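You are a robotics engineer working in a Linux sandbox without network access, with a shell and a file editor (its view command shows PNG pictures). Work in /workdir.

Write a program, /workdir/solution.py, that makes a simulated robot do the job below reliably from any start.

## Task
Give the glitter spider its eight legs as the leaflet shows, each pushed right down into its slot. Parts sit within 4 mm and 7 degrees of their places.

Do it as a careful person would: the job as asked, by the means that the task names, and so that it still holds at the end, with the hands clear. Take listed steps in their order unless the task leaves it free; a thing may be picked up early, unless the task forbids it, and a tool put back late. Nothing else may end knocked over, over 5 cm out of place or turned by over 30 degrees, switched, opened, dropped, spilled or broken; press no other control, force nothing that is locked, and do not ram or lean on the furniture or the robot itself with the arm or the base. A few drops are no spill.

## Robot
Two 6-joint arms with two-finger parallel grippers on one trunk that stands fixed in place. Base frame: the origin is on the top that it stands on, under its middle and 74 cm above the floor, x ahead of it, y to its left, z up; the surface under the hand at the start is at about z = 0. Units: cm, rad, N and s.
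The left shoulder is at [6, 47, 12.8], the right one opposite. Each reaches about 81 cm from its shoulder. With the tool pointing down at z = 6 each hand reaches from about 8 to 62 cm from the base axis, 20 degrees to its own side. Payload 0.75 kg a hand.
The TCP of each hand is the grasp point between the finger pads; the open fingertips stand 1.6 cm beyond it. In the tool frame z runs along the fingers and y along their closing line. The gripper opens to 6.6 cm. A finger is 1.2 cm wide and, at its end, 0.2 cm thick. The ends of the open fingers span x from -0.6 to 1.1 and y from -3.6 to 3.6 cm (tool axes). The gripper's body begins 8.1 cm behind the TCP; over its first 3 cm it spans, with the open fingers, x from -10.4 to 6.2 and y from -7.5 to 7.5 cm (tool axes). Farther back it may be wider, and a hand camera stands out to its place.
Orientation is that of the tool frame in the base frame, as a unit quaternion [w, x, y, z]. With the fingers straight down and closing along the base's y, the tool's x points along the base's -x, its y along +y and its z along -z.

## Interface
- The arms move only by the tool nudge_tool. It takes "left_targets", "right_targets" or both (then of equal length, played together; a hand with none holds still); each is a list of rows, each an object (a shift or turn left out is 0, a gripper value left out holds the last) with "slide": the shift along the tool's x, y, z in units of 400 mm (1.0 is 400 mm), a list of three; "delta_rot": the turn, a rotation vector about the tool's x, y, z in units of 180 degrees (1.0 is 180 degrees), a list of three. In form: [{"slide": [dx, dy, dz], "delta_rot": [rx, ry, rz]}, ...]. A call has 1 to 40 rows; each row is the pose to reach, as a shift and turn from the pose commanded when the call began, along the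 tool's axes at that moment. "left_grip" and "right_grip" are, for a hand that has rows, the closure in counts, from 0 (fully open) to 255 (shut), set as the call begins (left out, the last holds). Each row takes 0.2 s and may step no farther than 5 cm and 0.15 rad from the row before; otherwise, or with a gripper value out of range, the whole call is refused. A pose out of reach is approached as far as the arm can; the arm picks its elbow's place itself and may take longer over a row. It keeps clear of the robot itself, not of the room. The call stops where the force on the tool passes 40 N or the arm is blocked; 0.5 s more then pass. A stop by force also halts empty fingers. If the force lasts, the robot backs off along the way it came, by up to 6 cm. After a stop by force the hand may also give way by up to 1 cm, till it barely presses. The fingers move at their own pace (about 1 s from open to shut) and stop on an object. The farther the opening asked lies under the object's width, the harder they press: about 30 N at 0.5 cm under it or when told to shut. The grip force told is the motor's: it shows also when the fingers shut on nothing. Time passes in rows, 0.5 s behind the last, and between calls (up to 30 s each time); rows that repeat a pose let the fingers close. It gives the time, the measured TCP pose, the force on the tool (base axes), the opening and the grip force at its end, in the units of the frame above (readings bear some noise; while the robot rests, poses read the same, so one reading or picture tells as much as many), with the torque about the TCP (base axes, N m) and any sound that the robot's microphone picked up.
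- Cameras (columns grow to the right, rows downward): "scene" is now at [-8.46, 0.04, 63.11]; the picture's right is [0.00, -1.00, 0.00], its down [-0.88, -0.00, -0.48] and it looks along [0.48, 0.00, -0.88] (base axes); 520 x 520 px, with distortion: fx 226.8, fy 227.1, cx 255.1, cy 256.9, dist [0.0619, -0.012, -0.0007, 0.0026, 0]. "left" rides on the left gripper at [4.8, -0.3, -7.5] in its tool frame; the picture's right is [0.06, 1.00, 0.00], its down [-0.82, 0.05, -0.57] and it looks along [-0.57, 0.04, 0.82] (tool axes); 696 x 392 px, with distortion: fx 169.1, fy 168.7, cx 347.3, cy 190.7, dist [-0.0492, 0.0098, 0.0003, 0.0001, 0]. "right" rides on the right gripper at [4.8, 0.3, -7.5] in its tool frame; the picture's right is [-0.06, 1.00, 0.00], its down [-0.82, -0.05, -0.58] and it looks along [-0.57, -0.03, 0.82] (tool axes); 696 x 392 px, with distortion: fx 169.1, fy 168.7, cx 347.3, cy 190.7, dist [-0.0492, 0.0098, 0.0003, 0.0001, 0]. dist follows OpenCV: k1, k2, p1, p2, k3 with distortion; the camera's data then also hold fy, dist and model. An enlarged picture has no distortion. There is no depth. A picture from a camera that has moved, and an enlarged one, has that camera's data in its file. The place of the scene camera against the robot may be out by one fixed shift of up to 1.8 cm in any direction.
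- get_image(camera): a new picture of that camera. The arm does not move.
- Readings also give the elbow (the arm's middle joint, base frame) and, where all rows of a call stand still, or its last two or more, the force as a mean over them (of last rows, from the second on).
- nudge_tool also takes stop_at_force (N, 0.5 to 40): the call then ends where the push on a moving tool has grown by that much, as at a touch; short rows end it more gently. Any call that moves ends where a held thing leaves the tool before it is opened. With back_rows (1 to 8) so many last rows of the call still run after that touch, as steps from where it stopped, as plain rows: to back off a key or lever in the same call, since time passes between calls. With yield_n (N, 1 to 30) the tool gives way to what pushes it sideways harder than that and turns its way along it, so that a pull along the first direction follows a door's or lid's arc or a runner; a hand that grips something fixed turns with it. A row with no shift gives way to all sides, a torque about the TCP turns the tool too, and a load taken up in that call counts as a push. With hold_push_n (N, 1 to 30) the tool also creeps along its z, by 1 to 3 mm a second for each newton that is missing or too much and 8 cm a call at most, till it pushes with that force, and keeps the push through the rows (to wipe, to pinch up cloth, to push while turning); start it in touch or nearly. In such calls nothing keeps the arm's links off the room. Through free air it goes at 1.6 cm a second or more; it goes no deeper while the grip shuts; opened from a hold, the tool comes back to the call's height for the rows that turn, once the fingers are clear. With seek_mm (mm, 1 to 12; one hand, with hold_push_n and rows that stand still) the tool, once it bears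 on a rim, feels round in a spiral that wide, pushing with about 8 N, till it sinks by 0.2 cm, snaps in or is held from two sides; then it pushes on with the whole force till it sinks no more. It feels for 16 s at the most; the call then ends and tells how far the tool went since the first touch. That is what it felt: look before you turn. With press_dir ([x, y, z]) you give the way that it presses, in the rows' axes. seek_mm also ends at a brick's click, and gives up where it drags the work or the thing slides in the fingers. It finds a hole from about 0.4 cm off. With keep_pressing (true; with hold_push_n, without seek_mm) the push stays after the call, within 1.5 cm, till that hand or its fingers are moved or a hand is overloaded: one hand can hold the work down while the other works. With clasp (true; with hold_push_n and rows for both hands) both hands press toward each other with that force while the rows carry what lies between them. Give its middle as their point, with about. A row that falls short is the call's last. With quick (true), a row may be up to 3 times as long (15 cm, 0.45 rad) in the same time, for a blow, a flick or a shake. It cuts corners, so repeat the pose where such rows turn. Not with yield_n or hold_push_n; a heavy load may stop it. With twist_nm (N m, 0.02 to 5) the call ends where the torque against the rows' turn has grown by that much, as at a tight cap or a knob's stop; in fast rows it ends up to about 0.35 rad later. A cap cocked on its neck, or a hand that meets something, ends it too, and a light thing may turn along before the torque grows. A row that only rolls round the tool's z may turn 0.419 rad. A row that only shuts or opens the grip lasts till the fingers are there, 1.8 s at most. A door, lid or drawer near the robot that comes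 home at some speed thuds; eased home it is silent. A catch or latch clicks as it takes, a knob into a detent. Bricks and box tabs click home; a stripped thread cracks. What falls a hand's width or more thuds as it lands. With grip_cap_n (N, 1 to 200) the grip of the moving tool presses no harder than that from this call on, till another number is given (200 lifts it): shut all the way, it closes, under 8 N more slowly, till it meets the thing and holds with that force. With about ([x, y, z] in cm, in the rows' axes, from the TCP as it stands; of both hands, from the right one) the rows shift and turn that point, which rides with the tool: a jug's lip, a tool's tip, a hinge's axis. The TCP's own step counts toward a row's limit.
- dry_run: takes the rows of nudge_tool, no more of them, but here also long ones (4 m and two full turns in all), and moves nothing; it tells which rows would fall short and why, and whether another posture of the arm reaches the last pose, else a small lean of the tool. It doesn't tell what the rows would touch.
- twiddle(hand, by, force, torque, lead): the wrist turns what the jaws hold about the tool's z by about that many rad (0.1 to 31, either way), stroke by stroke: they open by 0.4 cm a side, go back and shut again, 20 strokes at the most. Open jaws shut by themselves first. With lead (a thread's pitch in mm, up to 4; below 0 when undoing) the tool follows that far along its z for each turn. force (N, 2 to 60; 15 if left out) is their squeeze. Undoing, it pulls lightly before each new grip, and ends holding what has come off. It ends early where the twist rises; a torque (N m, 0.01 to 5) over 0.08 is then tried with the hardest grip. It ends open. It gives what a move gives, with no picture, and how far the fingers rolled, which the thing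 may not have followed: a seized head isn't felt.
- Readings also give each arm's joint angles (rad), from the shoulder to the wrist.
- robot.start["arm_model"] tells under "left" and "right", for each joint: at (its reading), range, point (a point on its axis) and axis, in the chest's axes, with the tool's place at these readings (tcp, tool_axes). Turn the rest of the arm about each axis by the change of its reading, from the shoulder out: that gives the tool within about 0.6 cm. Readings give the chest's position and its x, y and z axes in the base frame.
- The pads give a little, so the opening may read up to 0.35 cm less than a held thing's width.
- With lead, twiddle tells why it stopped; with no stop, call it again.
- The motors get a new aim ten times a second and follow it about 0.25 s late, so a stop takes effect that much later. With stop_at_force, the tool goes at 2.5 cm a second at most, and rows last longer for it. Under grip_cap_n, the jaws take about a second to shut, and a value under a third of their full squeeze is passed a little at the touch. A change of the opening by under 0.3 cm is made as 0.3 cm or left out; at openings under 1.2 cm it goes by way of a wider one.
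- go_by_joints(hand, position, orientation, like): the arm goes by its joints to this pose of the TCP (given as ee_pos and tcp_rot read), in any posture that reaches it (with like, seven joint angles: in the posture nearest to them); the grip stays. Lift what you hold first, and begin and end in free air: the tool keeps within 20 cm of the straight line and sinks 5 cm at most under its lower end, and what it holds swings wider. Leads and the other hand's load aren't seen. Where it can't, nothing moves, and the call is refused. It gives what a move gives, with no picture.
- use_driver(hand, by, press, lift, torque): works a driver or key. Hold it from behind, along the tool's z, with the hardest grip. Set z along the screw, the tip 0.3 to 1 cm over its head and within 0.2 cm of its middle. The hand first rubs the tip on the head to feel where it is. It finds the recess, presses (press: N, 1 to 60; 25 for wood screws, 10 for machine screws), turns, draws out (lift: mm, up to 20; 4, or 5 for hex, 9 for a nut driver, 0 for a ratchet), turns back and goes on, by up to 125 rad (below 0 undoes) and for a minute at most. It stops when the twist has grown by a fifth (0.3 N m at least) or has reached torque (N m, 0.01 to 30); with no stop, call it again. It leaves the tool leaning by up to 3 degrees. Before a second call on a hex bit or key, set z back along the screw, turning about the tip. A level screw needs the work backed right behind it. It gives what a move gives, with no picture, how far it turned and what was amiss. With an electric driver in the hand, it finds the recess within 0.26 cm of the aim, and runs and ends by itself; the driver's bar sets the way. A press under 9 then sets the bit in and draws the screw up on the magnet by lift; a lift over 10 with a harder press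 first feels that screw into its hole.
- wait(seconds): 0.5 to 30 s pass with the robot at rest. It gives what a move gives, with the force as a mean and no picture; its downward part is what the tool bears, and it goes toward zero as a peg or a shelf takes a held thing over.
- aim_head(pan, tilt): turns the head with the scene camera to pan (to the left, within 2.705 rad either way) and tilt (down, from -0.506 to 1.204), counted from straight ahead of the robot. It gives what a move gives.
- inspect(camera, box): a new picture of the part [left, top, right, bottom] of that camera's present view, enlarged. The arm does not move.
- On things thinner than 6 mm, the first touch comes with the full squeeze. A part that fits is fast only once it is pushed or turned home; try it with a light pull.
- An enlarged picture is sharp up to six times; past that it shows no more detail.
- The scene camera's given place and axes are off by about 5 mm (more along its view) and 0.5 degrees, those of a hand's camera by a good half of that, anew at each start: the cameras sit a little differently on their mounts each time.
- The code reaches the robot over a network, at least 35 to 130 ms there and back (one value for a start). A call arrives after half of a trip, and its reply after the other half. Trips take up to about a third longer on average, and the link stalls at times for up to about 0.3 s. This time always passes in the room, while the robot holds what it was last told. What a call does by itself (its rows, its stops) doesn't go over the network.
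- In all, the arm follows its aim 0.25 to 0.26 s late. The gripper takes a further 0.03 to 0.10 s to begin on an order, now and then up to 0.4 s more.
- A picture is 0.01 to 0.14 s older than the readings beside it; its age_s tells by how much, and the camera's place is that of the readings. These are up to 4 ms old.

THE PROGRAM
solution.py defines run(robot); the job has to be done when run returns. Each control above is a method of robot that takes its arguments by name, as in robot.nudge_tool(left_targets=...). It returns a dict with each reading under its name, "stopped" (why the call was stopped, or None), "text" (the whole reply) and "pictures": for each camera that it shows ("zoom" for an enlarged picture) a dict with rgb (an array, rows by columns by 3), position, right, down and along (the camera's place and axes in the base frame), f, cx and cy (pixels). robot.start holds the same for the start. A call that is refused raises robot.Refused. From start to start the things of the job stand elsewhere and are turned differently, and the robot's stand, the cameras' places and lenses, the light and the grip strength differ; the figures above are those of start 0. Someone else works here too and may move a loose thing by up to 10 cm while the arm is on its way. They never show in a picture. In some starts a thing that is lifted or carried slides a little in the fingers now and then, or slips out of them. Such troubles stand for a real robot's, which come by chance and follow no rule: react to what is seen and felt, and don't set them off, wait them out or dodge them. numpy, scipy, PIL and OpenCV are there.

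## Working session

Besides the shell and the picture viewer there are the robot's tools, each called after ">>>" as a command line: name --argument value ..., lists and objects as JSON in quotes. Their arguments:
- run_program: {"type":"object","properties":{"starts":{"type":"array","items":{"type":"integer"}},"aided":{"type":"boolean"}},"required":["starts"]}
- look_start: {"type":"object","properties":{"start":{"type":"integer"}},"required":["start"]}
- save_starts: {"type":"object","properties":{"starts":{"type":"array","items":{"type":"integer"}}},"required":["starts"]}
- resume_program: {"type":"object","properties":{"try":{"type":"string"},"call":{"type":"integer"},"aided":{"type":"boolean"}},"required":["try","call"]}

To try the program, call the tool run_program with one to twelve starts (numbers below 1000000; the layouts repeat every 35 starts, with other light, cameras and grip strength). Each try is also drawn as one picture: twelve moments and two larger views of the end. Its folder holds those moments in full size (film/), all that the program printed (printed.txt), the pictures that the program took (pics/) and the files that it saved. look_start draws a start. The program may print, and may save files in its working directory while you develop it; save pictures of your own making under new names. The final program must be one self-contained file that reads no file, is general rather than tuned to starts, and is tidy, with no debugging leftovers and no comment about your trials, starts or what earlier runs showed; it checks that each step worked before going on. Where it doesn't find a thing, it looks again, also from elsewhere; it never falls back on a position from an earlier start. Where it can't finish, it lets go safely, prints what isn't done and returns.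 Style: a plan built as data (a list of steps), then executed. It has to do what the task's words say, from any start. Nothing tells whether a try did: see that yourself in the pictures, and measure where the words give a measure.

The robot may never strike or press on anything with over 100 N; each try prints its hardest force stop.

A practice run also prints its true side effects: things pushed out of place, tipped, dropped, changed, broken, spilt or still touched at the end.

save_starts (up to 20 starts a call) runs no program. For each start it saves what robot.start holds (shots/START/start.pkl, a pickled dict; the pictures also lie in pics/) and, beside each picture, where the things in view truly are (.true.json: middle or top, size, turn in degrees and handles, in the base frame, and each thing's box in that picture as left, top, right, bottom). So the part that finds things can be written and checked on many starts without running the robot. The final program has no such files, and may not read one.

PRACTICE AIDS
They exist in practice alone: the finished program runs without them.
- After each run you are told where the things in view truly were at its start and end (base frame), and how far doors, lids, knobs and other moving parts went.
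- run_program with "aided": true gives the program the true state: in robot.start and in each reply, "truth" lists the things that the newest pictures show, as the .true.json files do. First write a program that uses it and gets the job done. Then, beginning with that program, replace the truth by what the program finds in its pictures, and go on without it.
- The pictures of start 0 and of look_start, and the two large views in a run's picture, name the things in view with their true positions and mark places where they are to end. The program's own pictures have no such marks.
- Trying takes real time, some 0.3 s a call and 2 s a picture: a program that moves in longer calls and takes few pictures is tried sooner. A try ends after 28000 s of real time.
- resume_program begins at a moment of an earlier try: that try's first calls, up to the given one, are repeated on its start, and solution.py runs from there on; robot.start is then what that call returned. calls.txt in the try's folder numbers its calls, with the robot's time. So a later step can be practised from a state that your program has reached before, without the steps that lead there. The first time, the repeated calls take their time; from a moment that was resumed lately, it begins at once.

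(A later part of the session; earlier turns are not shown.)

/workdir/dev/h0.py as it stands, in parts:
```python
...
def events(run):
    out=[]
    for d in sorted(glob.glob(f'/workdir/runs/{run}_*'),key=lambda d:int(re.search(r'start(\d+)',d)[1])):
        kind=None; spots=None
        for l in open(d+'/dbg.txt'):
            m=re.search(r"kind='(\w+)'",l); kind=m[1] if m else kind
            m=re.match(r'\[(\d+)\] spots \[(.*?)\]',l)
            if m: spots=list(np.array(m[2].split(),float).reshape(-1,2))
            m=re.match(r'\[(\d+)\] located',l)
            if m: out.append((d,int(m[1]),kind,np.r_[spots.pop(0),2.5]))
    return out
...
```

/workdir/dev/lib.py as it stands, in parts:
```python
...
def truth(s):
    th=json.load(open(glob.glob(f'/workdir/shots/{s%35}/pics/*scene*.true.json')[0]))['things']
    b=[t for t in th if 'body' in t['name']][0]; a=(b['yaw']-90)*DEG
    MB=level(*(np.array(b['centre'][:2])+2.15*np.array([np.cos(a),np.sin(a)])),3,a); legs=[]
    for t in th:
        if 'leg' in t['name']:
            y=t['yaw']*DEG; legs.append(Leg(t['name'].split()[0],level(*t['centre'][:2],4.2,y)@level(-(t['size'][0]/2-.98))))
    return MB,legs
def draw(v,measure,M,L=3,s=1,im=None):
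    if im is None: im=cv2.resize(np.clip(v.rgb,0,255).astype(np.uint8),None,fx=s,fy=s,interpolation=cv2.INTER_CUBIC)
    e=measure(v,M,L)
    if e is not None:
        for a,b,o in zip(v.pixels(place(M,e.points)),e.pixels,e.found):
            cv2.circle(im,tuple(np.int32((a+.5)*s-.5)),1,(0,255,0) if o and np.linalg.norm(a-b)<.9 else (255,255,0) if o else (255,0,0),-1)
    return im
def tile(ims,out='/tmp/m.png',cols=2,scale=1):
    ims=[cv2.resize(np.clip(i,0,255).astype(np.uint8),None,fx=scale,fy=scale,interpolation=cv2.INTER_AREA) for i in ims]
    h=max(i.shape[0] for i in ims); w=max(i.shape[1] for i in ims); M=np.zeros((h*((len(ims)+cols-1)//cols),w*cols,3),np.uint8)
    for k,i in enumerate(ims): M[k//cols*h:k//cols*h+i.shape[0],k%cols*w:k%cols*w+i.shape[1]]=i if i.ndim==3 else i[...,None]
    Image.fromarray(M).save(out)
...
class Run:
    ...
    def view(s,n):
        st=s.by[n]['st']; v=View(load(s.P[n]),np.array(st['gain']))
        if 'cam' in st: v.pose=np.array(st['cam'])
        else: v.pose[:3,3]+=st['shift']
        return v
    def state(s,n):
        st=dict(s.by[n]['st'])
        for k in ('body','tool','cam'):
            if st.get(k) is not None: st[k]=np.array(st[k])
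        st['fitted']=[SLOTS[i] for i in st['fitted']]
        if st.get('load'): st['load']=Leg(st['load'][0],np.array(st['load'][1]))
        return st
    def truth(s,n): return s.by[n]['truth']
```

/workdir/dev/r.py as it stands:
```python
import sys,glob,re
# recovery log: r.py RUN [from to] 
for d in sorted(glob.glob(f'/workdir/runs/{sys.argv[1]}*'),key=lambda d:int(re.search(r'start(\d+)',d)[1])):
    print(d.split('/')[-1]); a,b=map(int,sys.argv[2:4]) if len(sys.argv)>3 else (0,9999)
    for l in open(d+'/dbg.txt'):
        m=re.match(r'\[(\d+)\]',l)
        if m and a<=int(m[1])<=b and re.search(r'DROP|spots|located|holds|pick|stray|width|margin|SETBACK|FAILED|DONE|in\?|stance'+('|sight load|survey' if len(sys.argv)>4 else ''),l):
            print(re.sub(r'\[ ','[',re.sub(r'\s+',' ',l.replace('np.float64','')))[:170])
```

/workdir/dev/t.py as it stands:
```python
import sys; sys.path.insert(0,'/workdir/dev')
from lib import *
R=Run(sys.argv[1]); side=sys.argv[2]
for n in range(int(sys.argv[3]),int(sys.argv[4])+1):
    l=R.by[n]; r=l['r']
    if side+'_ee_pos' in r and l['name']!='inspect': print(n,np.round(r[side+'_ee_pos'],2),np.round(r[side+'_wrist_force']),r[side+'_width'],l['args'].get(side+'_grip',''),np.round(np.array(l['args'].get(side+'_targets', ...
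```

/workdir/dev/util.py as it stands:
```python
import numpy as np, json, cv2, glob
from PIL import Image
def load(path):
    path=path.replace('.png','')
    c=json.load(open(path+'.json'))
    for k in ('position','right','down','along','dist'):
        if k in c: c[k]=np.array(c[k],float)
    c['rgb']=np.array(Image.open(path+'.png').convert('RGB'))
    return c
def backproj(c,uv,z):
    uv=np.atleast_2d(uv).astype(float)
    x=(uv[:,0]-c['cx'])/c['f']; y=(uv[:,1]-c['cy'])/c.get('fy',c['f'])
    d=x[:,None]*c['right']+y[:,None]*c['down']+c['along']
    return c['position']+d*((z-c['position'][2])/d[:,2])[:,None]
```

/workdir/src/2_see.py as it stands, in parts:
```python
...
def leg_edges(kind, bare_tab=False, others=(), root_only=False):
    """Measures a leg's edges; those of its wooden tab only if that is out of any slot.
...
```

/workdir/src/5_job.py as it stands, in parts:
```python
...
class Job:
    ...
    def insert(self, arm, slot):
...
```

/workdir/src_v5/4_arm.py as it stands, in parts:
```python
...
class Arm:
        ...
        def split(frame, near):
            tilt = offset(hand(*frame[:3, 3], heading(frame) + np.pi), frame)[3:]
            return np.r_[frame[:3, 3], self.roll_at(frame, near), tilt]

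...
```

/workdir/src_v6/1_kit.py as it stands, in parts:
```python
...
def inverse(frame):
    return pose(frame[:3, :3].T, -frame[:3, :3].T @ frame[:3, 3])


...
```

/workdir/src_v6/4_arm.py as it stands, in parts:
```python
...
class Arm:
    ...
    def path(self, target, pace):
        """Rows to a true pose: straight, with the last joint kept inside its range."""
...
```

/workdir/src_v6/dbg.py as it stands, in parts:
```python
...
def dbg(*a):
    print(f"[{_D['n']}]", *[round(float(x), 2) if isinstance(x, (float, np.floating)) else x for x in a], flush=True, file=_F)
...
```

```bash
cd /workdir && grep -h DROP runs/022_*/dbg.txt | cut -c1-60 | paste - - - - ; python3 dev/r.py 022_start10 0 1100 | head -90
```

```text
[306] DROP lift short [20.5 28.1 20. ]	[789] DROP lift short [24.  35.6 27.3]	[317] DROP transit short [26.1 -9.1 24.6]	[454] DROP lift short [20.6 25.6 24.2]
[619] DROP lift long [ 18.8 -19.7  18.2]	[760] DROP spider long [18.9 -3.  20.3]	[312] DROP spider short [19.9  0.6 17.3]	[307] DROP lift short [26.4 25.9 15.3]
[310] DROP spider short [27.2  2.8 12.8]	[471] DROP spider short [19.7 -0.4 13. ]	[640] DROP transit long [29.5 -8.4 24.3]	[822] DROP lift long [42.3 21.5 24.8]
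[310] DROP transit short [21.5  8.4 24.6]	[448] DROP lift short [ 32.4 -25.1  13.7]	[565] DROP spider long [25.3 -1.  13.1]	[729] DROP transit long [23.5  6.1 24.7]
[323] DROP spider short [25.1 -3.9 14.1]	[467] DROP lift short [31.  20.8 13.1]	[581] DROP lift long [ 26.9 -25.7  12.4]	[700] DROP spider long [18.4 -6.1 21.7]
[321] DROP transit short [28.1 21.9 24.9]	[465] DROP spider short [19.5 -0.8 22.1]	[677] DROP lift long [ 32.4 -24.6  20.5]	[815] DROP lift long [40.6 30.8 18.1]
022_start10
[126] in? [-0.9 0.1 1.3 1.5 0.4 -0.4] 
[176] in? [-0.8 0.3 1.1 0.1 0.4 -0.3] 
[229] in? [-0.4 0.1 0.9 1.1 1.3 -0.7] 
[281] in? [1.7 0.6 0.9 1.1 -0.8 1.1] 
[306] DROP lift short [20.5 28.1 20. ] 
[332] spots [11.8 -9. 38. -27.8 27.5 -8.5] [6.6 4.3 2.5] 
[340] located 149 0.16 at [15. -11.3 6.2] err [1.1 -11.5 1.5] tilt 154/1 
[349] located 386 0.56 at [36.7 -31.5 5.9] err [-0.4 -0.6 -0. ] tilt 1/1 
[349] located 381 0.56 at [36.7 -31.5 5.8] err [-0.4 -0.6 -0.1] tilt 1/1 
[349] located 365 0.54 at [36.7 -31.5 5.9] err [-0.4 -0.6 -0. ] tilt 1/1 
[349] located 224 0.33 at [36.6 -31.2 5.8] err [-0.5 -0.3 -0.1] tilt 11/1 
[350] holds ['n0.0 g-0.2 s-1.0 r0.0', 'n2.0 g-0.1 s-0.9 r0.1'] 
[350] pick right 0.8 0 [[-0.1 0.2 -1. ] 
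[354] sight stray 120 0.71 [3.2 0.1 3.8 0.1 2.3 0.8] at [36.4 -30.9 6.1] err [-0.7 0. 0.2] tilt 9/1 
[356] sight stray 108 0.48 [-2.4 0.2 3.7 -0.2 0.2 -0.1] at [36.5 -31.1 6.5] err [-0.6 -0.2 0.6] tilt 10/1 
[358] sight stray 118 0.47 [0.3 0.3 -0.6 0.5 1.5 0.7] at [36.4 -30.8 5.9] err [-0.7 0.1 0. ] tilt 4/1 
[365] at stray [0.6 0.4 -0. ] -0.37 
[366] at stray [0.6 -0.7 -1.3] -1.5 
[367] width 0.7 0.8 
[390] SETBACK the right hand does not see the leg in its fingers 
[461] in? [-15.1 -3.7 23.1 -2.2 23.1 0. ] 
[466] stance 19.0 -21.0 165.0 3.19 
[489] stance 18.0 -21.0 165.0 3.19 
[546] in? [-16. -2.1 17.3 -4.1 18.6 0.8] 
[551] stance 18.0 -21.0 165.0 3.19 
[607] in? [-4.5 -4.9 -7. 0.2 -0.2 0. ] 
[645] SETBACK the second left leg was not right down 
[676] SETBACK the second left leg was not right down 
[703] spots [15.8 2.2 12.2 -8.5] [9.2 7.6] 
[711] located 371 0.63 at [18.2 2.1 5.7] err [0.5 0.1 0.3] tilt 23/24 
[712] holds ['n2.0 g0.9 s0.1 r0.1', 'n2.0 g0.9 s0.1 r0.1'] 
[712] pick left 0.8 0.1 [[-0.2 0.2 -1. ] 
[716] sight stray 109 0.75 [-1.4 1.8 -1.9 0.1 -1.9 -0.5] at [18.2 2.3 5.5] err [0.5 0.3 0.1] tilt 25/24 
[718] sight stray 170 0.7 [0.4 0.2 0.8 0.1 0. -0.1] at [18.3 2.3 5.6] err [0.6 0.3 0.2] tilt 24/24 
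[720] sight stray 187 0.96 [-0.1 0.1 -0.8 0. -1. -0. ] at [18.2 2.3 5.5] err [0.5 0.3 0.1] tilt 25/24 
[727] at stray [-0. 0.3 -1. ] 1.01 
[728] at stray [0.3 0.3 -0.9] -1.19 
[729] width 0.7 0.8 
[734] sight stray 87 0.91 [0. 0.4 -0.2 -0.5 0.1 -0.2] at [17.4 5. 21.9] err [0.5 0.4 0. ] tilt 25/24 
[734] margin -5.3 
[734] margin -0.67 
[734] margin -0.63 
[734] margin -0.64 
[734] margin -0.6 
[734] margin -0.0 
[734] margin 0.38 
[739] sight stray 152 0.72 [-7.8 -6.3 -1.7 1.2 0.8 2.3] at [20.8 -2.1 22.3] err [0.2 -0.7 -0.1] tilt 68/69 
[741] sight stray 191 0.44 [-0.7 0.5 -0.1 3.7 -0.1 3.4] at [20.8 -1.9 22.2] err [0.2 -0.5 -0.2] tilt 66/69 
[743] sight stray 153 0.32 [-0.3 -0.1 -0. -1.1 -0. -1.3] at [20.8 -2.1 22.5] err [0.1 -0.7 -0. ] tilt 70/69 
[750] at stray [0. -3.5 0.2] 3.78 
[751] at stray [0.1 -2.6 -0.1] 3.36 
[752] width 0.86 0.94 
[758] sight stray 80 0.33 [-1.2 1.8 1.6 1. 0.8 0. ] at [20.7 -2.1 22.2] err [0.2 -0.7 -0. ] tilt 69/68 
[758] margin 1.37 
[763] sight stray 119 0.74 [5. 5.9 6.4 0.8 0.9 -0.1] at [23.8 1. 24.1] err [0.6 0.1 0.1] tilt 46/46 
[765] sight stray 153 0.55 [-1.3 0. 6. -0.2 0.3 -0.3] at [23.7 1.4 24.6] err [0.5 0.5 0.6] tilt 45/46 
[767] sight stray 171 0.69 [0.4 -0.1 -3.4 -0.1 -0. -0.1] at [23.9 1. 24.2] err [0.7 0.1 0.2] tilt 45/46 
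[775] at stray [-0.6 -0.4 -0.6] -0.46 
[776] at stray [-0.7 -0.1 -0.7] -1.57 
[777] width 0.7 0.8 
[789] DROP lift short [24. 35.6 27.3] 
[812] spots [28.5 37. 11.8 -9. 11.8 10. ] [26.1 7.7 2.9] 
[820] located 306 0.55 at [25.8 34. 5.7] err [0.4 0.2 0.3] tilt 6/6 
[821] holds ['n0.0 g2.1 s1.3 r0.0', 'n2.0 g1.6 s1.0 r0.1'] 
[821] pick left 0.8 0 [[0.1 -0.1 -1. ] 
[825] sight stray 106 0.94 [-1.1 -0.2 -0.5 -0.4 -1.7 -0.6] at [25.6 34. 5.7] err [0.2 0.2 0.3] tilt 8/6 
[827] sight stray 117 0.52 [0.3 -0.1 -3.2 -0.2 -3.9 -0.4] at [25.7 34. 5.5] err [0.3 0.2 0.1] tilt 10/6 
[829] sight stray 136 0.54 [-0.3 -0.1 0.5 0. 0.3 0.1] at [25.9 34. 5.5] err [0.5 0.2 0.1] tilt 6/6 
[836] at stray [0. -0.3 -0.8] 2.69 
[837] at stray [-0. -0.9 -0.9] 1.38 
[838] width 0.7 0.8 
[879] in? [-1. 0.2 1. -0.9 1.4 -0.2] 
[887] SETBACK the second left leg is not in its slot 
[908] spots [11.8 -8.8 11.8 10. ] [7.9 2.6] 
[916] located 142 0.15 at [15.9 -11.7 3.9] err [-9.8 -5. -0.8] tilt 150/1 
[935] spots [28. -5.8] [2.] 
[943] located 177 0.34 at [25.3 -6.8 4.8] err [-0.4 -0.1 0.1] tilt 3/1 
[944] holds ['n0.0 g-0.3 s-1.1 r0.0', 'n2.0 g-0.1 s-0.9 r0.1'] 
[944] pick right 0.8 0 [[-0. 0. -1. ] 
[948] sight stray 100 0.71 [-0.7 1. 1. 1.3 3.4 1.1] at [25.2 -6.8 4.7] err [-0.5 -0.1 0. ] tilt 1/1 
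[950] sight stray 96 0.52 [-0.8 0.3 -0.6 0.1 -4.5 -0.2] at [25.3 -6.9 5.1] err [-0.4 -0.2 0.4] tilt 7/1 
[952] sight stray 158 0.75 [-0.5 0.1 -0. 0.1 1.7 0.1] at [25.2 -6.8 4.9] err [-0.5 -0.1 0.2] tilt 4/1 
[959] at stray [0.8 0.8 -0.6] 1.37 
[960] at stray [1.1 -0. -1. ] 0.64 
[961] width 0.68 0.8 
[1010] in? [-21.3 -5.9 24.2 -1.2 23.3 0. ] 
[1015] stance 18.0 -21.0 165.0 3.25 
[1067] in? [-15.7 -4.3 7.7 -0.9 8.5 2.2] 
[1072] stance 18.0 -21.0 165.0 3.22 
```

```bash
cd /workdir && cat > dev/a.py <<'EOF'
import sys,glob,re
# all dbg lines: a.py RUN from to [regex to drop]
d=glob.glob(f'/workdir/runs/{sys.argv[1]}')[0]; a,b=map(int,sys.argv[2:4])
for l in open(d+'/dbg.txt'):
    m=re.match(r'\[(\d+)\]',l)
    if m and a<=int(m[1])<=b and not (len(sys.argv)>4 and re.search(sys.argv[4],l)):
        print(re.sub(r'\[ ','[',re.sub(r'\s+',' ',l.replace('np.float64','')))[:190])
EOF
python3 dev/a.py 022_start10 305 335; python3 dev/a.py 022_start10 367 470 'inside'
```

```text
[306] DROP lift short [20.5 28.1 20. ] 
[308] TEXT heard: thud, thud 
[315] scene body 0.95 792 0.88 
[315] survey [21.3 -1.6 59.2] true [20.9 -1.5] 59 shift [-0.7 0.3 -1. ] s(36,-27,-74) l(37,22,73) l(19,-32,-74) t=466 
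[323] scene body 0.92 813 0.88 
[323] survey [21.3 -1.5 59.2] true [20.9 -1.5] 59 shift [-0.7 0.3 -1. ] s(36,-27,-74) l(37,22,73) l(19,-32,-74) t=490 
[332] spots [11.8 -9. 38. -27.8 27.5 -8.5] [6.6 4.3 2.5] 
[367] width 0.7 0.8 
[368] sight load 73 0.73 [0.6 0.6 0.5 0.2 -0.5 0.9] swing -0.41 hand -4.4 true 1 
[377] scene body 0.95 800 0.88 
[377] survey [21.2 -1.6 59.2] true [20.9 -1.5] 59 shift [-0.7 0.3 -1. ] l(37,22,73) l(19,-32,-74) t=560 
[385] scene body 0.93 802 0.87 
[385] survey [21.3 -1.5 59.2] true [20.9 -1.5] 59 shift [-0.7 0.3 -1. ] l(37,22,73) l(19,-32,-74) t=577 
[385] ease 2.35 
[386] sight load 62 0.54 [-0.6 0.1 -1.8 0.1 0.5 -0.4] swing 0.12 hand 0.8 true 4 
[388] sight body 3 250 0.89 [-5.5 -0.8 0.7 -0.2 0.9 -0.3] 
[390] sight load 47 0.35 [0.3 0. -3.2 -0.4 19.7 0.3] swing 19.87 hand 0.0 true 4 
[390] SETBACK the right hand does not see the leg in its fingers 
[398] scene body 0.95 795 0.88 
[398] survey [21.2 -1.6 59.2] true [20.9 -1.5] 59 shift [-0.7 0.3 -1. ] l(37,22,73) l(19,-32,-74) t=601 
[406] scene body 0.92 815 0.88 
[406] survey [21.3 -1.5 59.2] true [20.9 -1.5] 59 shift [-0.7 0.3 -1. ] l(37,22,73) l(19,-32,-74) t=621 
[414] scene body 0.95 804 0.89 
[414] survey [21.2 -1.6 59.2] true [20.9 -1.5] 59 shift [-0.7 0.3 -1. ] l(37,22,73) l(19,-32,-74) t=641 
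[422] scene body 0.93 810 0.88 
[422] survey [21.3 -1.6 59.2] true [20.9 -1.5] 59 shift [-0.7 0.3 -1. ] l(37,22,73) l(19,-32,-74) t=657 
[422] ease 2.34 
[424] sight load 73 0.59 [0.9 0. 1.6 -0.2 -0.8 0. ] swing -0.71 hand 0.5 true 4 
[426] sight body 3 244 0.88 [-5.1 -0.2 0.7 -0.1 0.7 -0.2] 
[427] sight load 69 0.54 [0.4 -0.1 -1.3 0.5 2.4 0.7] swing 1.67 hand 0.8 true 5 
[429] sight body 1 215 0.84 [0.3 -0.3 0.5 0.1 0.1 0.1] 
[433] sight load 78 0.61 [0.3 0.2 -0.3 -0.7 0.4 -0.6] swing 2.13 hand -1.6 true 2 
[434] sight body 0.2 233 0.82 [0.2 -0. -0.2 -0. -0.2 -0. ] 
[434] sight load 42 0.53 [0.1 -0.1 0.3 -0.1 -1.8 0. ] swing 0.33 hand -1.6 true 2 
[434] hover [0.2 0.3 42.1 0.9 -1.4 0.6] 
[435] hover [-0.8 -1.4 40.1 -0.2 -0.2 -0.1] 
[436] hover [0.8 -1. 37.4 -0.4 -0.4 -0.1] 
[437] hover [-0. -0.2 32. -0.4 -0.3 -0.2] 
[438] hover [0.3 0.2 27.9 -0.5 -0.5 -0.1] 
[439] hover [0.9 -0.6 26.7 -0.7 -0.6 -0.2] 
[440] hover [1.2 -1. 26.6 -0.9 -0.7 -0. ] 
[441] hover [1.5 -1.1 26.4 -1.1 -0.9 -0. ] 
[442] enter [0.4 1.1 26.3 -0.4 -0.2 0.1] 0.0 
[443] enter [0.4 1.1 26.2 -0.3 -0.1 0.1] 4.9 
[444] enter [2.8 0.1 25.2 -0.6 -0.3 0.3] 5.0 
[445] enter [6.3 0.3 22.7 -0.9 -0.8 0.3] 7.3 
[446] enter [5.3 1.8 22.6 -0.5 -0.7 0.7] 3.1 
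[447] enter [4.1 2.1 22.4 -0.7 -0.7 1.1] 6.8 
[448] enter [-12.8 -3. 22.4 -0. 0. -0.3] -1.4 
[449] enter [-9.9 -2.5 20.7 -0.2 0.4 -0.2] 0.7 
[450] enter [-3.8 -1.7 15.9 -0.1 0.4 -0.2] -0.5 
[451] enter [-2. -1.6 14.7 -0.1 0.4 -0.3] 2.8 
[452] down [-1.5 -3.1 14.3 -0.4 0.4 -0.4] [0.6 -2.8 10.1] 
[453] down [-0.7 -4.8 14.3 -0.8 0.1 -0.4] [1. -2.7 16.6] 
[454] down [0.5 -6.7 14.1 -1.3 -0.1 -0.4] [1.6 -3.7 19.1] 
[455] down [2.6 -6.4 8.7 -1.3 -0.3 -0.4] [1.2 -3.9 17. ] 
[456] down [3.8 -7.7 7.9 -1.8 -0.6 -0.3] [0.2 -2.3 20.6] 
[457] down [6. -6.9 -5.2 -1.4 -0.4 -0.1] [0.4 1.2 11.5] 
[458] up [6. -5.7 -5.7 -1.2 -0.3 -0. ] [1.3 0.5 8.7] 
[459] up [5.6 -2.8 -5.6 -0.7 -0.1 0.1] [0.6 0.6 5.3] 
[460] sight body 0.5 224 0.74 [0.1 0.2 0.4 -0.4 0.1 -0. ] 
[461] sight load 48 0.58 [2.4 0. -19.4 1.2 23.6 0.1] swing 23.9 hand -0.3 true 24 
[461] in? [-15.1 -3.7 23.1 -2.2 23.1 0. ] 
[464] sight load 56 0.46 [-4.6 -0. -4.3 0.3 5. 0.5] swing 28.86 hand 1.2 true 26 
[466] stance 19.0 -21.0 165.0 3.19 
```

```bash
cd /workdir && cat dev/v.py && python3 dev/v.py 3 .8 022_start10:323,390,429,433,434,460
```

```text
import sys; sys.path.insert(0,'/workdir/dev')
from lib import *
ims=[]
for a in sys.argv[3:]:
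    r,ns=a.split(':'); R=Run(r)
    for n in map(int,ns.split(',')):
        im=np.clip(R.view(n).rgb,0,255).astype(np.uint8).copy(); cv2.putText(im,f"{r[4:]} {n}",(5,25),0,.7,(255,255,0),2); ims.append(im)
tile(ims,cols=int(sys.argv[1]),scale=float(sys.argv[2]))
```

View /tmp/m.png

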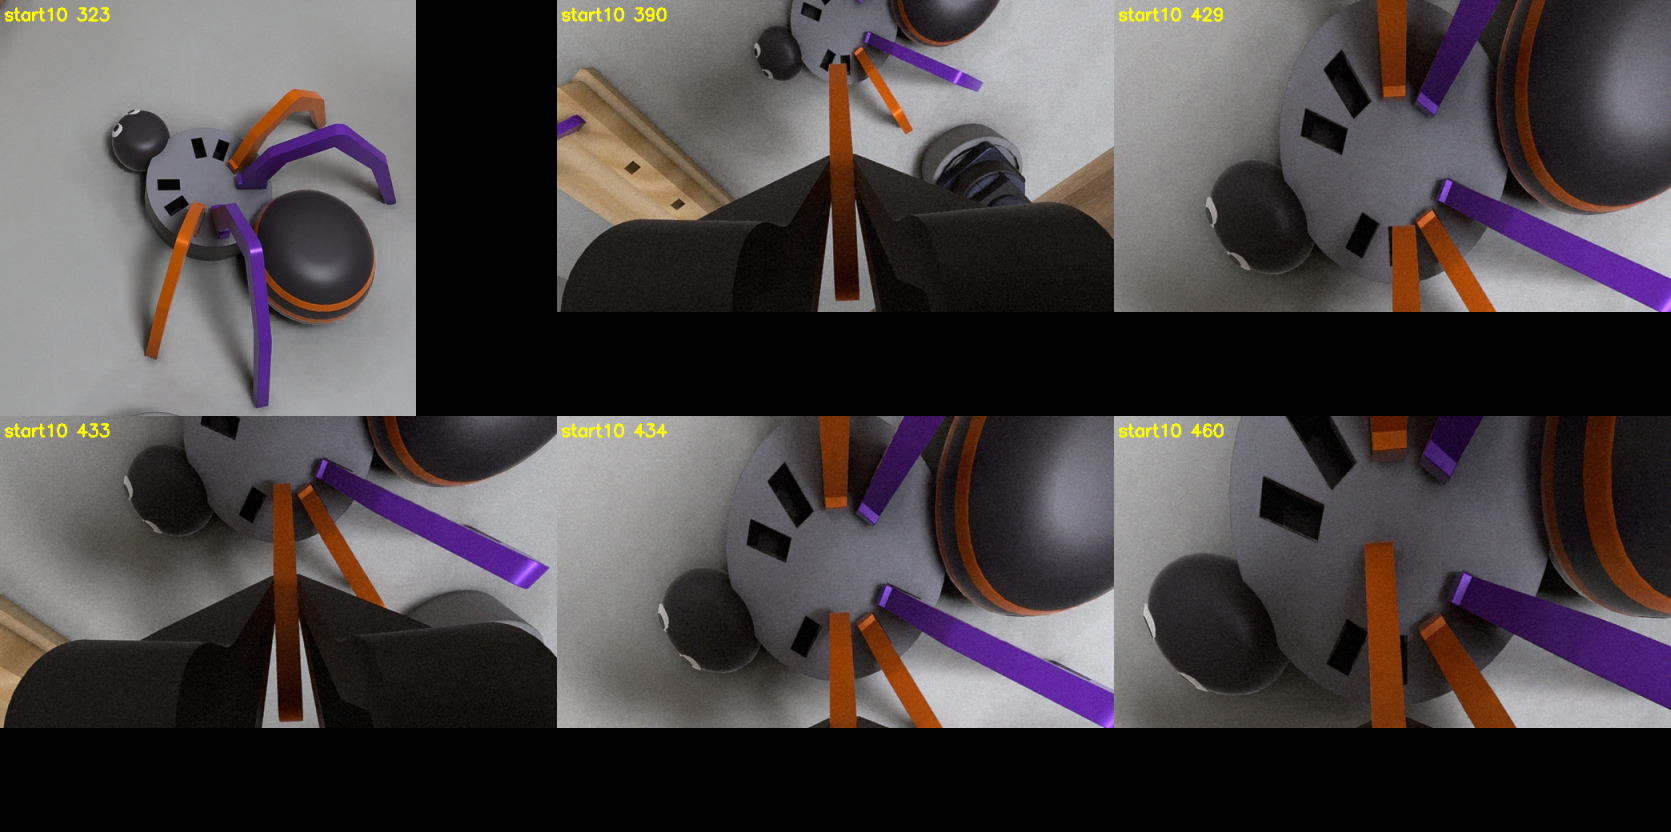

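```bash
cd /workdir && python3 dev/t.py 022_start10 right 432 459 | cut -c1-190; ls runs/022_start10/film | head -20
```

```text
435 [17.69  2.06 11.43] [2. 6. 0.] 0.7  [-0.1  0.   0.5] 
436 [17.55  2.12 11.16] [1. 4. 1.] 0.7  [-0.1  0.1  0.5] 
437 [17.54  2.01 10.62] [1. 4. 0.] 0.7  [0.1 0.1 0.5] 
438 [17.49  1.99 10.22] [1. 3. 0.] 0.7  [0.  0.  0.5] 
439 [17.5   2.06 10.1 ] [-0.  2.  2.] 0.7  [ 0.  -0.   0.3] 
440 [17.5   2.08 10.09] [2. 4. 6.] 0.7  [0.1 0.  0.2] 
441 [17.49  2.08 10.08] [0. 4. 6.] 0.7  [0.1 0.1 0.2] 
442 [17.4   1.96 10.05] [-0. -3.  3.] 0.7  [ 0.  -0.   0.2] 
443 [17.4   1.97 10.03] [-2. -4.  8.] 0.7  [ 0.  -0.1  0.3] 
444 [17.3   2.17  9.94] [-2. -0.  8.] 0.7  [ 0.  -0.1  0.3] 
445 [17.06  2.35  9.71] [-0.  4. 10.] 0.7  [0.2 0.  0.3] 
446 [17.03  2.21  9.69] [-0.  5.  6.] 0.7  [ 0.4 -0.  -0.6] 
447 [17.07  2.07  9.68] [-1.  7. 10.] 0.7  [ 0.4 -0.1  0.3] 
448 [18.62  1.31  9.65] [1. 1. 1.] 0.7  [ 0.3 -0.2 -0.6] 
449 [18.35  1.5   9.46] [-0. -3.  4.] 0.7  [-0.9  0.2  0.4] 
450 [17.87  1.9   8.98] [ 0. -5.  2.] 0.7  [-0.7  0.1  0.3] 
451 [17.74  2.02  8.86] [ 0. -5.  6.] 0.7  [-0.3  0.1  0.3] 
452 [17.8   2.14  8.82] [ 1. -3. 10.] 0.7  [-0.  -0.   0.5] 
453 [17.86  2.27  8.83] [ 1. -3. 17.] 0.7  [-0.  -0.   0.5] 
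454 [17.9   2.42  8.82] [ 2. -4. 19.] 0.73  [0.  0.  0.5] 
455 [17.74  2.54  8.28] [ 1. -4. 17.] 0.73  [0.  0.  0.5] 
456 [17.75  2.65  8.21] [ 0. -2. 21.] 0.73  [0.  0.  0.5] 
457 [17.56  2.79  6.9 ] [ 0.  1. 12.] 0.43  [0.  0.  0.5] 
458 [17.47  2.73  6.85] [1. 0. 9.] 0.43  [-0.  -0.  -0.5] 
459 [17.31  2.56  6.85] [1. 1. 5.] 0.43  [-0.  -0.  -0.4] 
00_0s.png
01_87s.png
02_239s.png
03_464s.png
04_722s.png
05_977s.png
06_1260s.png
07_1586s.png
08_1951s.png
09_2279s.png
10_2802s.png
11_3083s.png
```

```bash
cd /workdir && grep -n "sight body 0.2\|== add" runs/022_start16/dbg.txt | cut -c1-70 | tail -9; python3 dev/a.py 022_start16 395 425 'inside|hover|down|up'; python3 dev/a.py 022_start10 349 368
```

```text
171:[263] sight body 0.2 258 0.84 [ 0.1  0.1  0.3  0.2  0.3 -0.1]
197:[290] == add_leg Slot(name='second left', bearing=1.27409035395586
249:[425] sight body 0.2 238 0.81 [-0.3 -0.3  0.2 -0.1 -0.1  0. ]
273:[450] == add_leg Slot(name='second right', bearing=-1.274090353955
328:[591] sight body 0.2 202 0.71 [-0.5  0.1 -0.3 -0.4 -0.4  0. ]
353:[617] == add_leg Slot(name='front left', bearing=0.698131700797731
415:[779] sight body 0.2 200 0.75 [-0.1  0.2 -0.1 -0.1 -0.1  0.1]
439:[804] == add_leg Slot(name='front right', bearing=-0.6981317007977
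498:[963] sight body 0.2 199 0.71 [-0.6  0.2 -0.1 -0.2 -0.1  0. ]
[395] scene body 0.94 794 0.86 
[395] survey [22.9 2.3 -64.2] true [21.7 2.6] -63 shift [1.5 0.6 -2.1] l(39,-29,-86) l(43,20,73) s(45,-29,-86) t=552 
[395] ease 1.31 
[397] sight load 59 0.49 [-4.1 0.1 -5.5 -0.9 14.2 -0.1] swing 14.12 hand -0.6 true 2 
[397] stance 17.0 -27.0 45.0 6.77 
[406] sight leg 0.5 97 0.97 [4.5 0.1 0.3 -0.3 -0. 0.6] 
[408] at leg [-0.2 0.2 0.4 0.1 -0.3 -0.3] 
[410] sight load 89 0.89 [1. -0.9 -0.3 0.4 0. 0.6] swing 0.19 hand -6.1 true 6 
[416] sight load 111 0.85 [-0.3 0. 0.1 -0.2 0.6 -0.1] swing 0.76 hand -6.4 true 6 
[418] sight body 3 281 0.88 [5.3 4.5 -0.7 0.2 -0.6 0.4] 
[419] sight load 112 0.88 [-0.1 0. -0.6 -0. 0.4 -0.1] swing 1.12 hand -1.0 true 0 
[421] sight body 1 241 0.84 [-1. 0. 0.9 0.2 -0.2 0.3] 
[424] sight load 107 0.84 [0.1 0. -0. -0.2 0.1 -0.1] swing 1.25 hand -1.7 true 1 
[425] sight body 0.2 238 0.81 [-0.3 -0.3 0.2 -0.1 -0.1 0. ] 
[425] sight load 79 0.91 [-0. -0. 0.3 0.1 -0.2 0. ] swing 1.01 hand -1.7 true 1 
[349] guesses 56 0.84 
[349] located 386 0.56 at [36.7 -31.5 5.9] err [-0.4 -0.6 -0. ] tilt 1/1 
[349] located 381 0.56 at [36.7 -31.5 5.8] err [-0.4 -0.6 -0.1] tilt 1/1 
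[349] located 365 0.54 at [36.7 -31.5 5.9] err [-0.4 -0.6 -0. ] tilt 1/1 
[349] located 224 0.33 at [36.6 -31.2 5.8] err [-0.5 -0.3 -0.1] tilt 11/1 
[350] holds ['n0.0 g-0.2 s-1.0 r0.0', 'n2.0 g-0.1 s-0.9 r0.1'] 
[350] pick right 0.8 0 [[-0.1 0.2 -1. ] 
[354] sight stray 120 0.71 [3.2 0.1 3.8 0.1 2.3 0.8] at [36.4 -30.9 6.1] err [-0.7 0. 0.2] tilt 9/1 
[356] sight stray 108 0.48 [-2.4 0.2 3.7 -0.2 0.2 -0.1] at [36.5 -31.1 6.5] err [-0.6 -0.2 0.6] tilt 10/1 
[358] sight stray 118 0.47 [0.3 0.3 -0.6 0.5 1.5 0.7] at [36.4 -30.8 5.9] err [-0.7 0.1 0. ] tilt 4/1 
[365] at stray [0.6 0.4 -0. ] -0.37 
[366] at stray [0.6 -0.7 -1.3] -1.5 
[367] width 0.7 0.8 
[368] sight load 73 0.73 [0.6 0.6 0.5 0.2 -0.5 0.9] swing -0.41 hand -4.4 true 1 
```

```bash
cd /workdir && cat > dev/h2.py <<'EOF'
from lib import *
ims=[]
for a in sys.argv[1:]:
    r,ns=a.split(':'); R=Run(r)
    for n in map(int,ns.split(',')):
        v=R.view(n); st=R.state(n); nx=[k for k in sorted(R.P) if k>n and R.state(k).get('load')][0]; ld=R.state(nx)['load']
        im=draw(v,leg_edges(ld.kind,True),st['tool']@ld.pose,4); cv2.putText(im,f"{r[4:]} {n}",(5,25),0,.7,(255,255,0),2); ims.append(im)
        print(n,(inverse(ld.pose))[:3,3])
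tile(ims,cols=3,scale=.85)
EOF
python3 dev/h2.py 022_start16:397,416,425 022_start10:368,390,434
```

```text
Traceback (most recent call last):
  File "/workdir/dev/h2.py", line 6, in <module>
    v=R.view(n); st=R.state(n); nx=[k for k in sorted(R.P) if k>n and R.state(k).get('load')][0]; ld=R.state(nx)['load']
                                                                      ~~~~~~~^^^
  File "/workdir/dev/lib.py", line 42, in state
    st=dict(s.by[n]['st'])
TypeError: 'NoneType' object is not iterable
```

View /tmp/m.png

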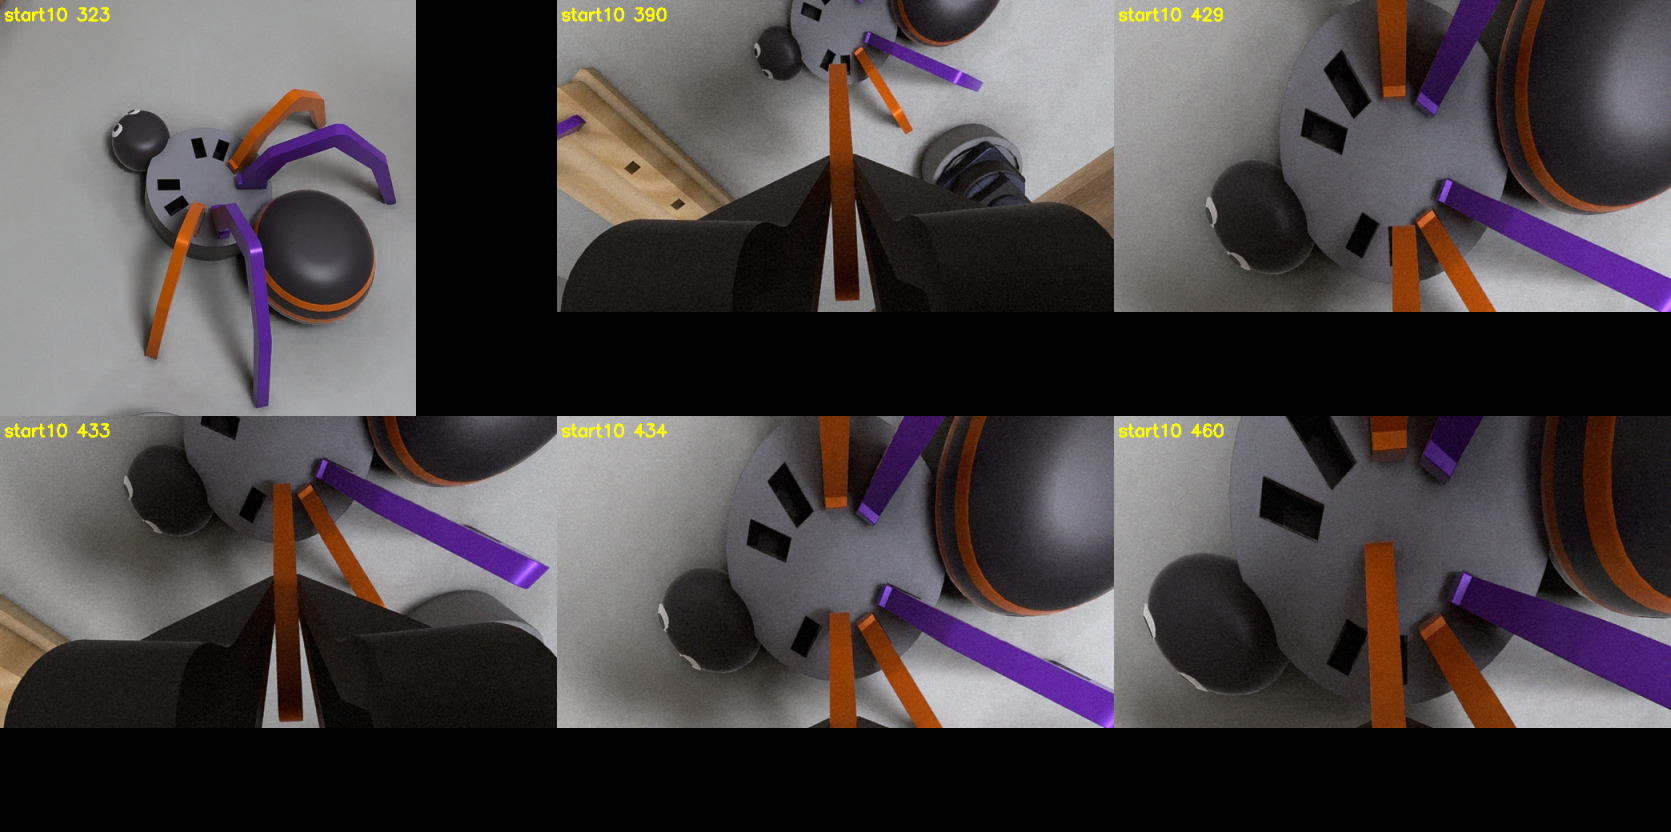

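```bash
cd /workdir && sed -i "s/if k>n and R.state(k)/if k>n and R.by[k]['st'] and R.state(k)/" dev/h2.py && python3 dev/h2.py 022_start16:397,416,425 022_start10:368,390,434
```

```text
397 [ 1.14 -0.07  4.49]
416 [1.19 0.01 4.47]
425 [1.18 0.01 4.43]
368 [1.32 0.01 4.4 ]
390 [1.24 0.   4.22]
434 [1.41 0.02 4.26]
```

View /tmp/m.png

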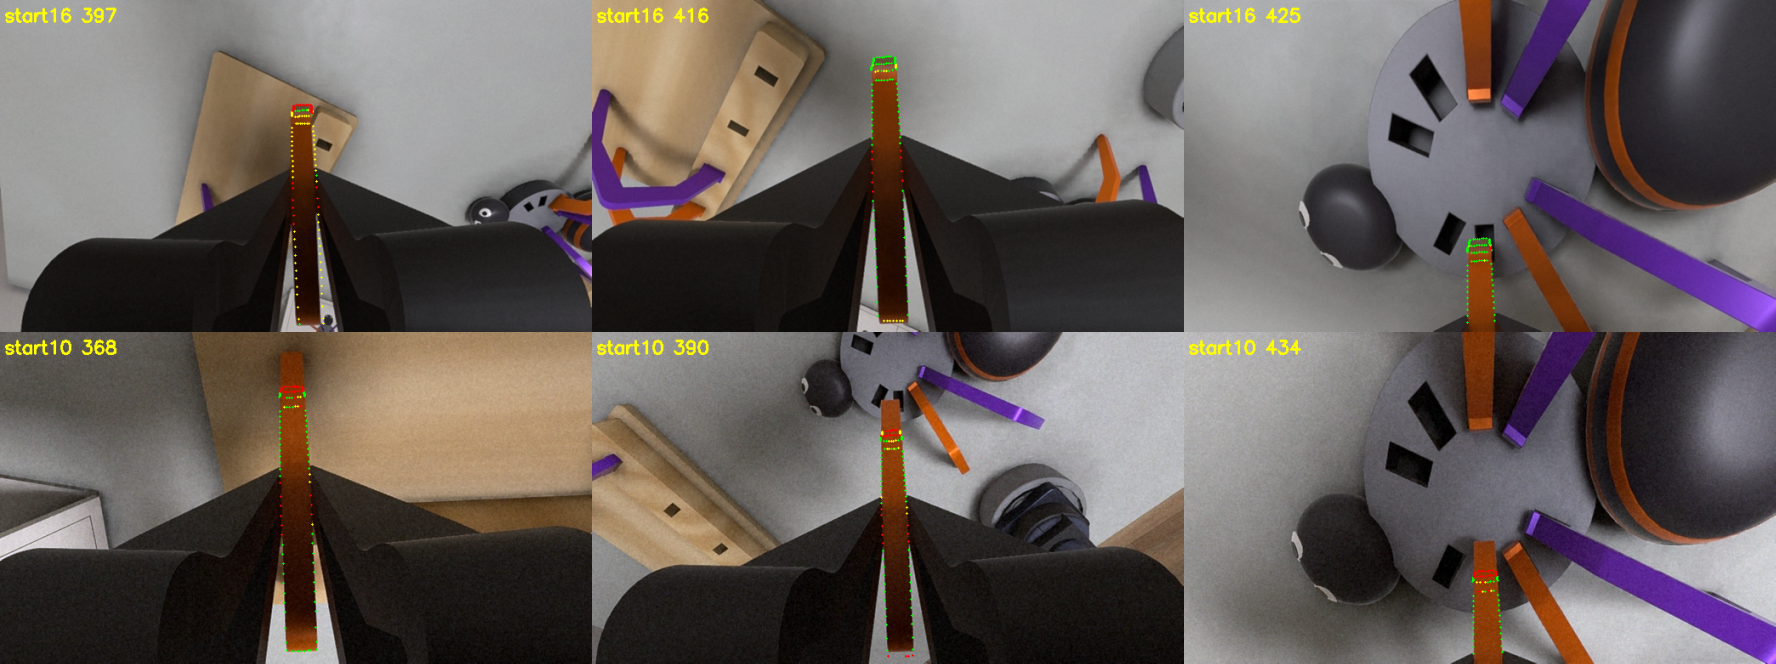

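```bash
cd /workdir && python3 dev/a.py 022_start12 180 420 'inside|hover|down|up|guesses|scene body|enter|sight body|sight leg|ease' | cut -c1-170 | head -60
```

```text
[182] seat rear right 146 0.73 [-0. 0. 0.4 0.4 0.2 -0.1] 
[182] == add_leg Slot(name='third left', bearing=1.8675022996339325, kind='short', thigh=(1.65, 5.3)) 
[186] survey [24.1 1.7 125.6] true [24. 1.9] 125 shift [0.2 -0.6 -1.9] s(29,-24,-65) l(42,27,104) s(40,-19,-65) s(30,24,103) s(24,22,104) l(23,-26,-65) t=298 
[193] at leg [0.9 0.3 -1.1 -0. 0.1 -0.3] 
[195] sight load 87 0.87 [0.2 0.5 0. 0.6 0. 0.3] swing 0.12 hand 0.4 true 1 
[201] sight load 88 0.69 [0.4 0. -0.2 -1.1 -1. -0.3] swing -0.87 hand 0.4 true 1 
[205] sight load 113 0.88 [-0.3 0. 0.1 -0.3 0.7 -0.3] swing -0.15 hand 0.8 true 1 
[210] sight load 103 0.8 [-0.1 -0. 0.1 0. 0.2 0. ] swing 0.07 hand -0.3 true 0 
[211] sight load 68 0.78 [0. -0. 0.1 -0.1 -0.2 0. ] swing -0.17 hand -0.3 true 0 
[226] sight load 100 0.83 [0.1 0.1 -0.2 -0.1 0.2 -0.2] swing -0.02 hand 0.2 true 0 
[226] in? [-0.3 0.4 0.5 0.3 1.1 -0.5] 
[234] seat third left 151 0.86 [0. 0. 0.5 0. 0.4 -0.7] 
[234] == add_leg Slot(name='third right', bearing=-1.8675022996339325, kind='short', thigh=(1.65, 5.3)) 
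[238] survey [24. 1.6 125.8] true [23.9 1.8] 126 shift [0.2 -0.6 -1.9] s(39,-19,-65) l(42,27,104) s(24,22,104) s(30,24,103) l(23,-27,-65) t=383 
[245] at leg [-1. -0.1 0.3 -0.1 -0.3 0. ] 
[247] sight load 88 0.88 [-0.4 0.4 0.7 0.4 0. 0.1] swing 0.16 hand -0.2 true 1 
[253] sight load 89 0.7 [-0.5 0. 0.3 -0.2 0.8 0.1] swing 0.98 hand -0.0 true 1 
[256] sight load 108 0.84 [0.2 0. -0. -0.2 -0.1 0. ] swing 0.84 hand -1.3 true 1 
[261] sight load 108 0.84 [-0.2 0. 0.1 -0.2 0.3 -0.1] swing 1.15 hand -1.4 true 1 
[262] sight load 75 0.86 [-0.1 -0. -0.1 0. 0. 0.1] swing 1.15 hand -1.4 true 1 
[283] sight load 84 0.84 [0.1 0. 0.2 -0.6 0.6 0.1] swing 1.71 hand -1.4 true 0 
[283] in? [-0.7 0.3 0.5 0.1 0.4 -0.2] 
[291] seat third right 87 0.71 [0. 0.1 -0.2 -0.4 -0. -1.1] 
[291] == add_leg Slot(name='second left', bearing=1.2740903539558606, kind='short', thigh=(1.2, 4.5)) 
[295] survey [24. 1.6 125.8] true [23.9 1.8] 126 shift [0.2 -0.6 -1.9] s(39,-19,-65) l(42,27,103) s(30,24,103) l(23,-27,-65) t=454 
[303] at leg [0.7 -1.1 1.1 0.1 0.2 -0.3] 
[305] sight load 87 0.87 [0.2 -0.7 -0.1 -0. -0. -0.3] swing -0.16 hand 0.5 true 1 
[312] DROP spider short [19.9 0.6 17.3] 
[314] TEXT heard: thud 
[321] survey [24. 1.6 125.8] true [23.9 1.8] 126 shift [0.2 -0.6 -1.9] l(42,27,103) s(30,24,103) l(23,-27,-65) t=503 
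[329] survey [23.8 1.5 125.8] true [23.9 1.8] 126 shift [0.2 -0.6 -1.9] l(42,26,103) s(30,24,103) l(23,-27,-65) t=519 
[338] spots [19.2 -2. ] [1.9] 
[346] located 457 0.73 at [20.3 -4.3 5. ] err [0.7 -0.5 0.3] tilt 1/1 
[346] located 433 0.71 at [20.3 -4.3 5. ] err [0.7 -0.5 0.3] tilt 1/1 
[346] located 394 0.75 at [20.4 -4.3 5. ] err [0.8 -0.5 0.3] tilt 0/1 
[346] located 317 0.53 at [20.8 -3.8 5.1] err [1.2 -0. 0.4] tilt 2/1 
[347] holds ['n2.0 g0.1 s-0.7 r0.1', 'n0.0 g-0.4 s-1.2 r0.0'] 
[347] pick right 0.8 0.1 [[0. 0. -1. ] 
[351] sight stray 82 0.67 [1.2 0.6 -4. 0.4 1.6 0.2] at [20.8 -3.6 4.6] err [1.2 0.2 -0.1] tilt 0/1 
[353] sight stray 113 0.49 [-4.4 -0.6 -12. -0.1 -3.1 -0. ] at [20.5 -4.1 3.9] err [0.9 -0.3 -0.8] tilt 6/1 
[355] sight stray 66 0.45 [5.5 -1.7 18.7 -0.7 9.6 0.8] at [20.7 -3.6 5.1] err [1.1 0.2 0.4] tilt 4/1 
[364] at stray [-0.1 -0.3 0.1] 2.05 
[365] at stray [0.4 -0.1 -1.5] 1.68 
[366] width 0.69 0.8 
[371] sight stray 62 0.5 [0.5 1. -4.7 0.7 -5. -0.2] at [20.5 -4.1 21.7] err [1. 0.1 0.3] tilt 1/1 
[371] margin -2.53 
[371] margin 1.38 
[376] sight stray 16 0.07 [6.8 0.6 -5.2 13.3 -1.8 13.7] at [25.9 1.1 22.2] err [-0.3 -0.4 -0.8] tilt 32/46 
[380] SETBACK the left hand does not see the fallen leg where it was 
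[386] survey [23.6 1.1 126.1] true [23.6 1.3] 126 shift [0.2 -0.6 -1.9] l(42,26,103) s(30,24,103) l(23,-27,-65) t=600 
[387] sight stray 60 0.48 [0.5 -0.1 -1.6 -0.3 -1.5 -0.2] at [24.2 -35.5 22.6] err [-0. -0.6 0.1] tilt 5/3 
[387] margin -2.72 
[387] margin 1.35 
[392] sight stray 26 0.13 [7.1 -7.1 4.1 33.2 0.9 24.1] at [25.5 -0.1 23. ] err [-0.5 -0.7 0.3] tilt 21/45 
[396] SETBACK the left hand does not see the fallen leg where it was 
[402] survey [23.6 1.1 126.1] true [23.6 1.3] 126 shift [0.2 -0.6 -1.9] l(42,26,103) s(30,24,103) l(23,-27,-65) t=629 
[403] sight stray 55 0.6 [0.1 -0.1 -1.6 -0.1 -1.1 0.1] at [24.4 -35.4 22.2] err [-0.1 -0.6 0. ] tilt 6/3 
[403] margin -2.92 
[403] margin 1.36 
[408] sight stray 20 0.1 [8.3 -9.4 2.7 22.3 1.4 11.6] at [25.5 0.9 23.6] err [-0.9 0.2 0.4] tilt 25/45 
```

```bash
cd /workdir && python3 - <<'EOF'
import sys; sys.path.insert(0,'dev')
from lib import *
for r,a,b in (('022_start12',312,345),('022_start10',306,335),('022_start15',307,335)):
    R=Run(r); seen=set()
    for n in range(a,b):
        for t in R.truth(n) or []:
            k=(t['name'][:5],tuple(np.round(t['centre'],0)))
            if 'short' in t['name'] and k not in seen: seen.add(k); print(r[4:],n,t['centre'],t.get('tilt'),end=' | ')
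    print()
EOF
python3 dev/v.py 4 .7 022_start12:318,319,320,321
```

```text
start12 312 [19.6, -3.8, 4.7] 1 | start12 312 [16.4, 0.0, 14.6] 1 | start12 312 [30.6, 4.1, 4.7] 1 | start12 312 [29.2, 27.9, 5.9] 1 | start12 313 [-8.5, -3.1, 0.2] 47 | start12 314 [10.2, 30.5, -65.3] 37 | start12 315 [15.4, 38.0, -64.8] 6 | 
start10 306 [25.7, -6.7, 4.7] 1 | start10 306 [37.1, -30.9, 5.9] 1 | start10 306 [20.9, 30.7, 17.1] 1 | start10 306 [13.9, 0.2, 4.7] 1 | start10 307 [27.0, 56.9, 6.6] 46 | start10 308 [33.6, 66.6, -71.6] 105 | start10 309 [30.8, 66.0, -73.6] 90 | 
start15 307 [30.2, -25.6, 5.9] 1 | start15 307 [15.0, 0.9, 4.7] 1 | start15 307 [25.8, 29.3, 12.2] 0 | start15 307 [27.3, 7.0, 4.7] 1 | start15 308 [27.8, 51.9, 5.2] 89 | start15 309 [32.3, 93.2, -62.1] 111 | start15 310 [29.1, 70.1, -73.6] 90 | 
```

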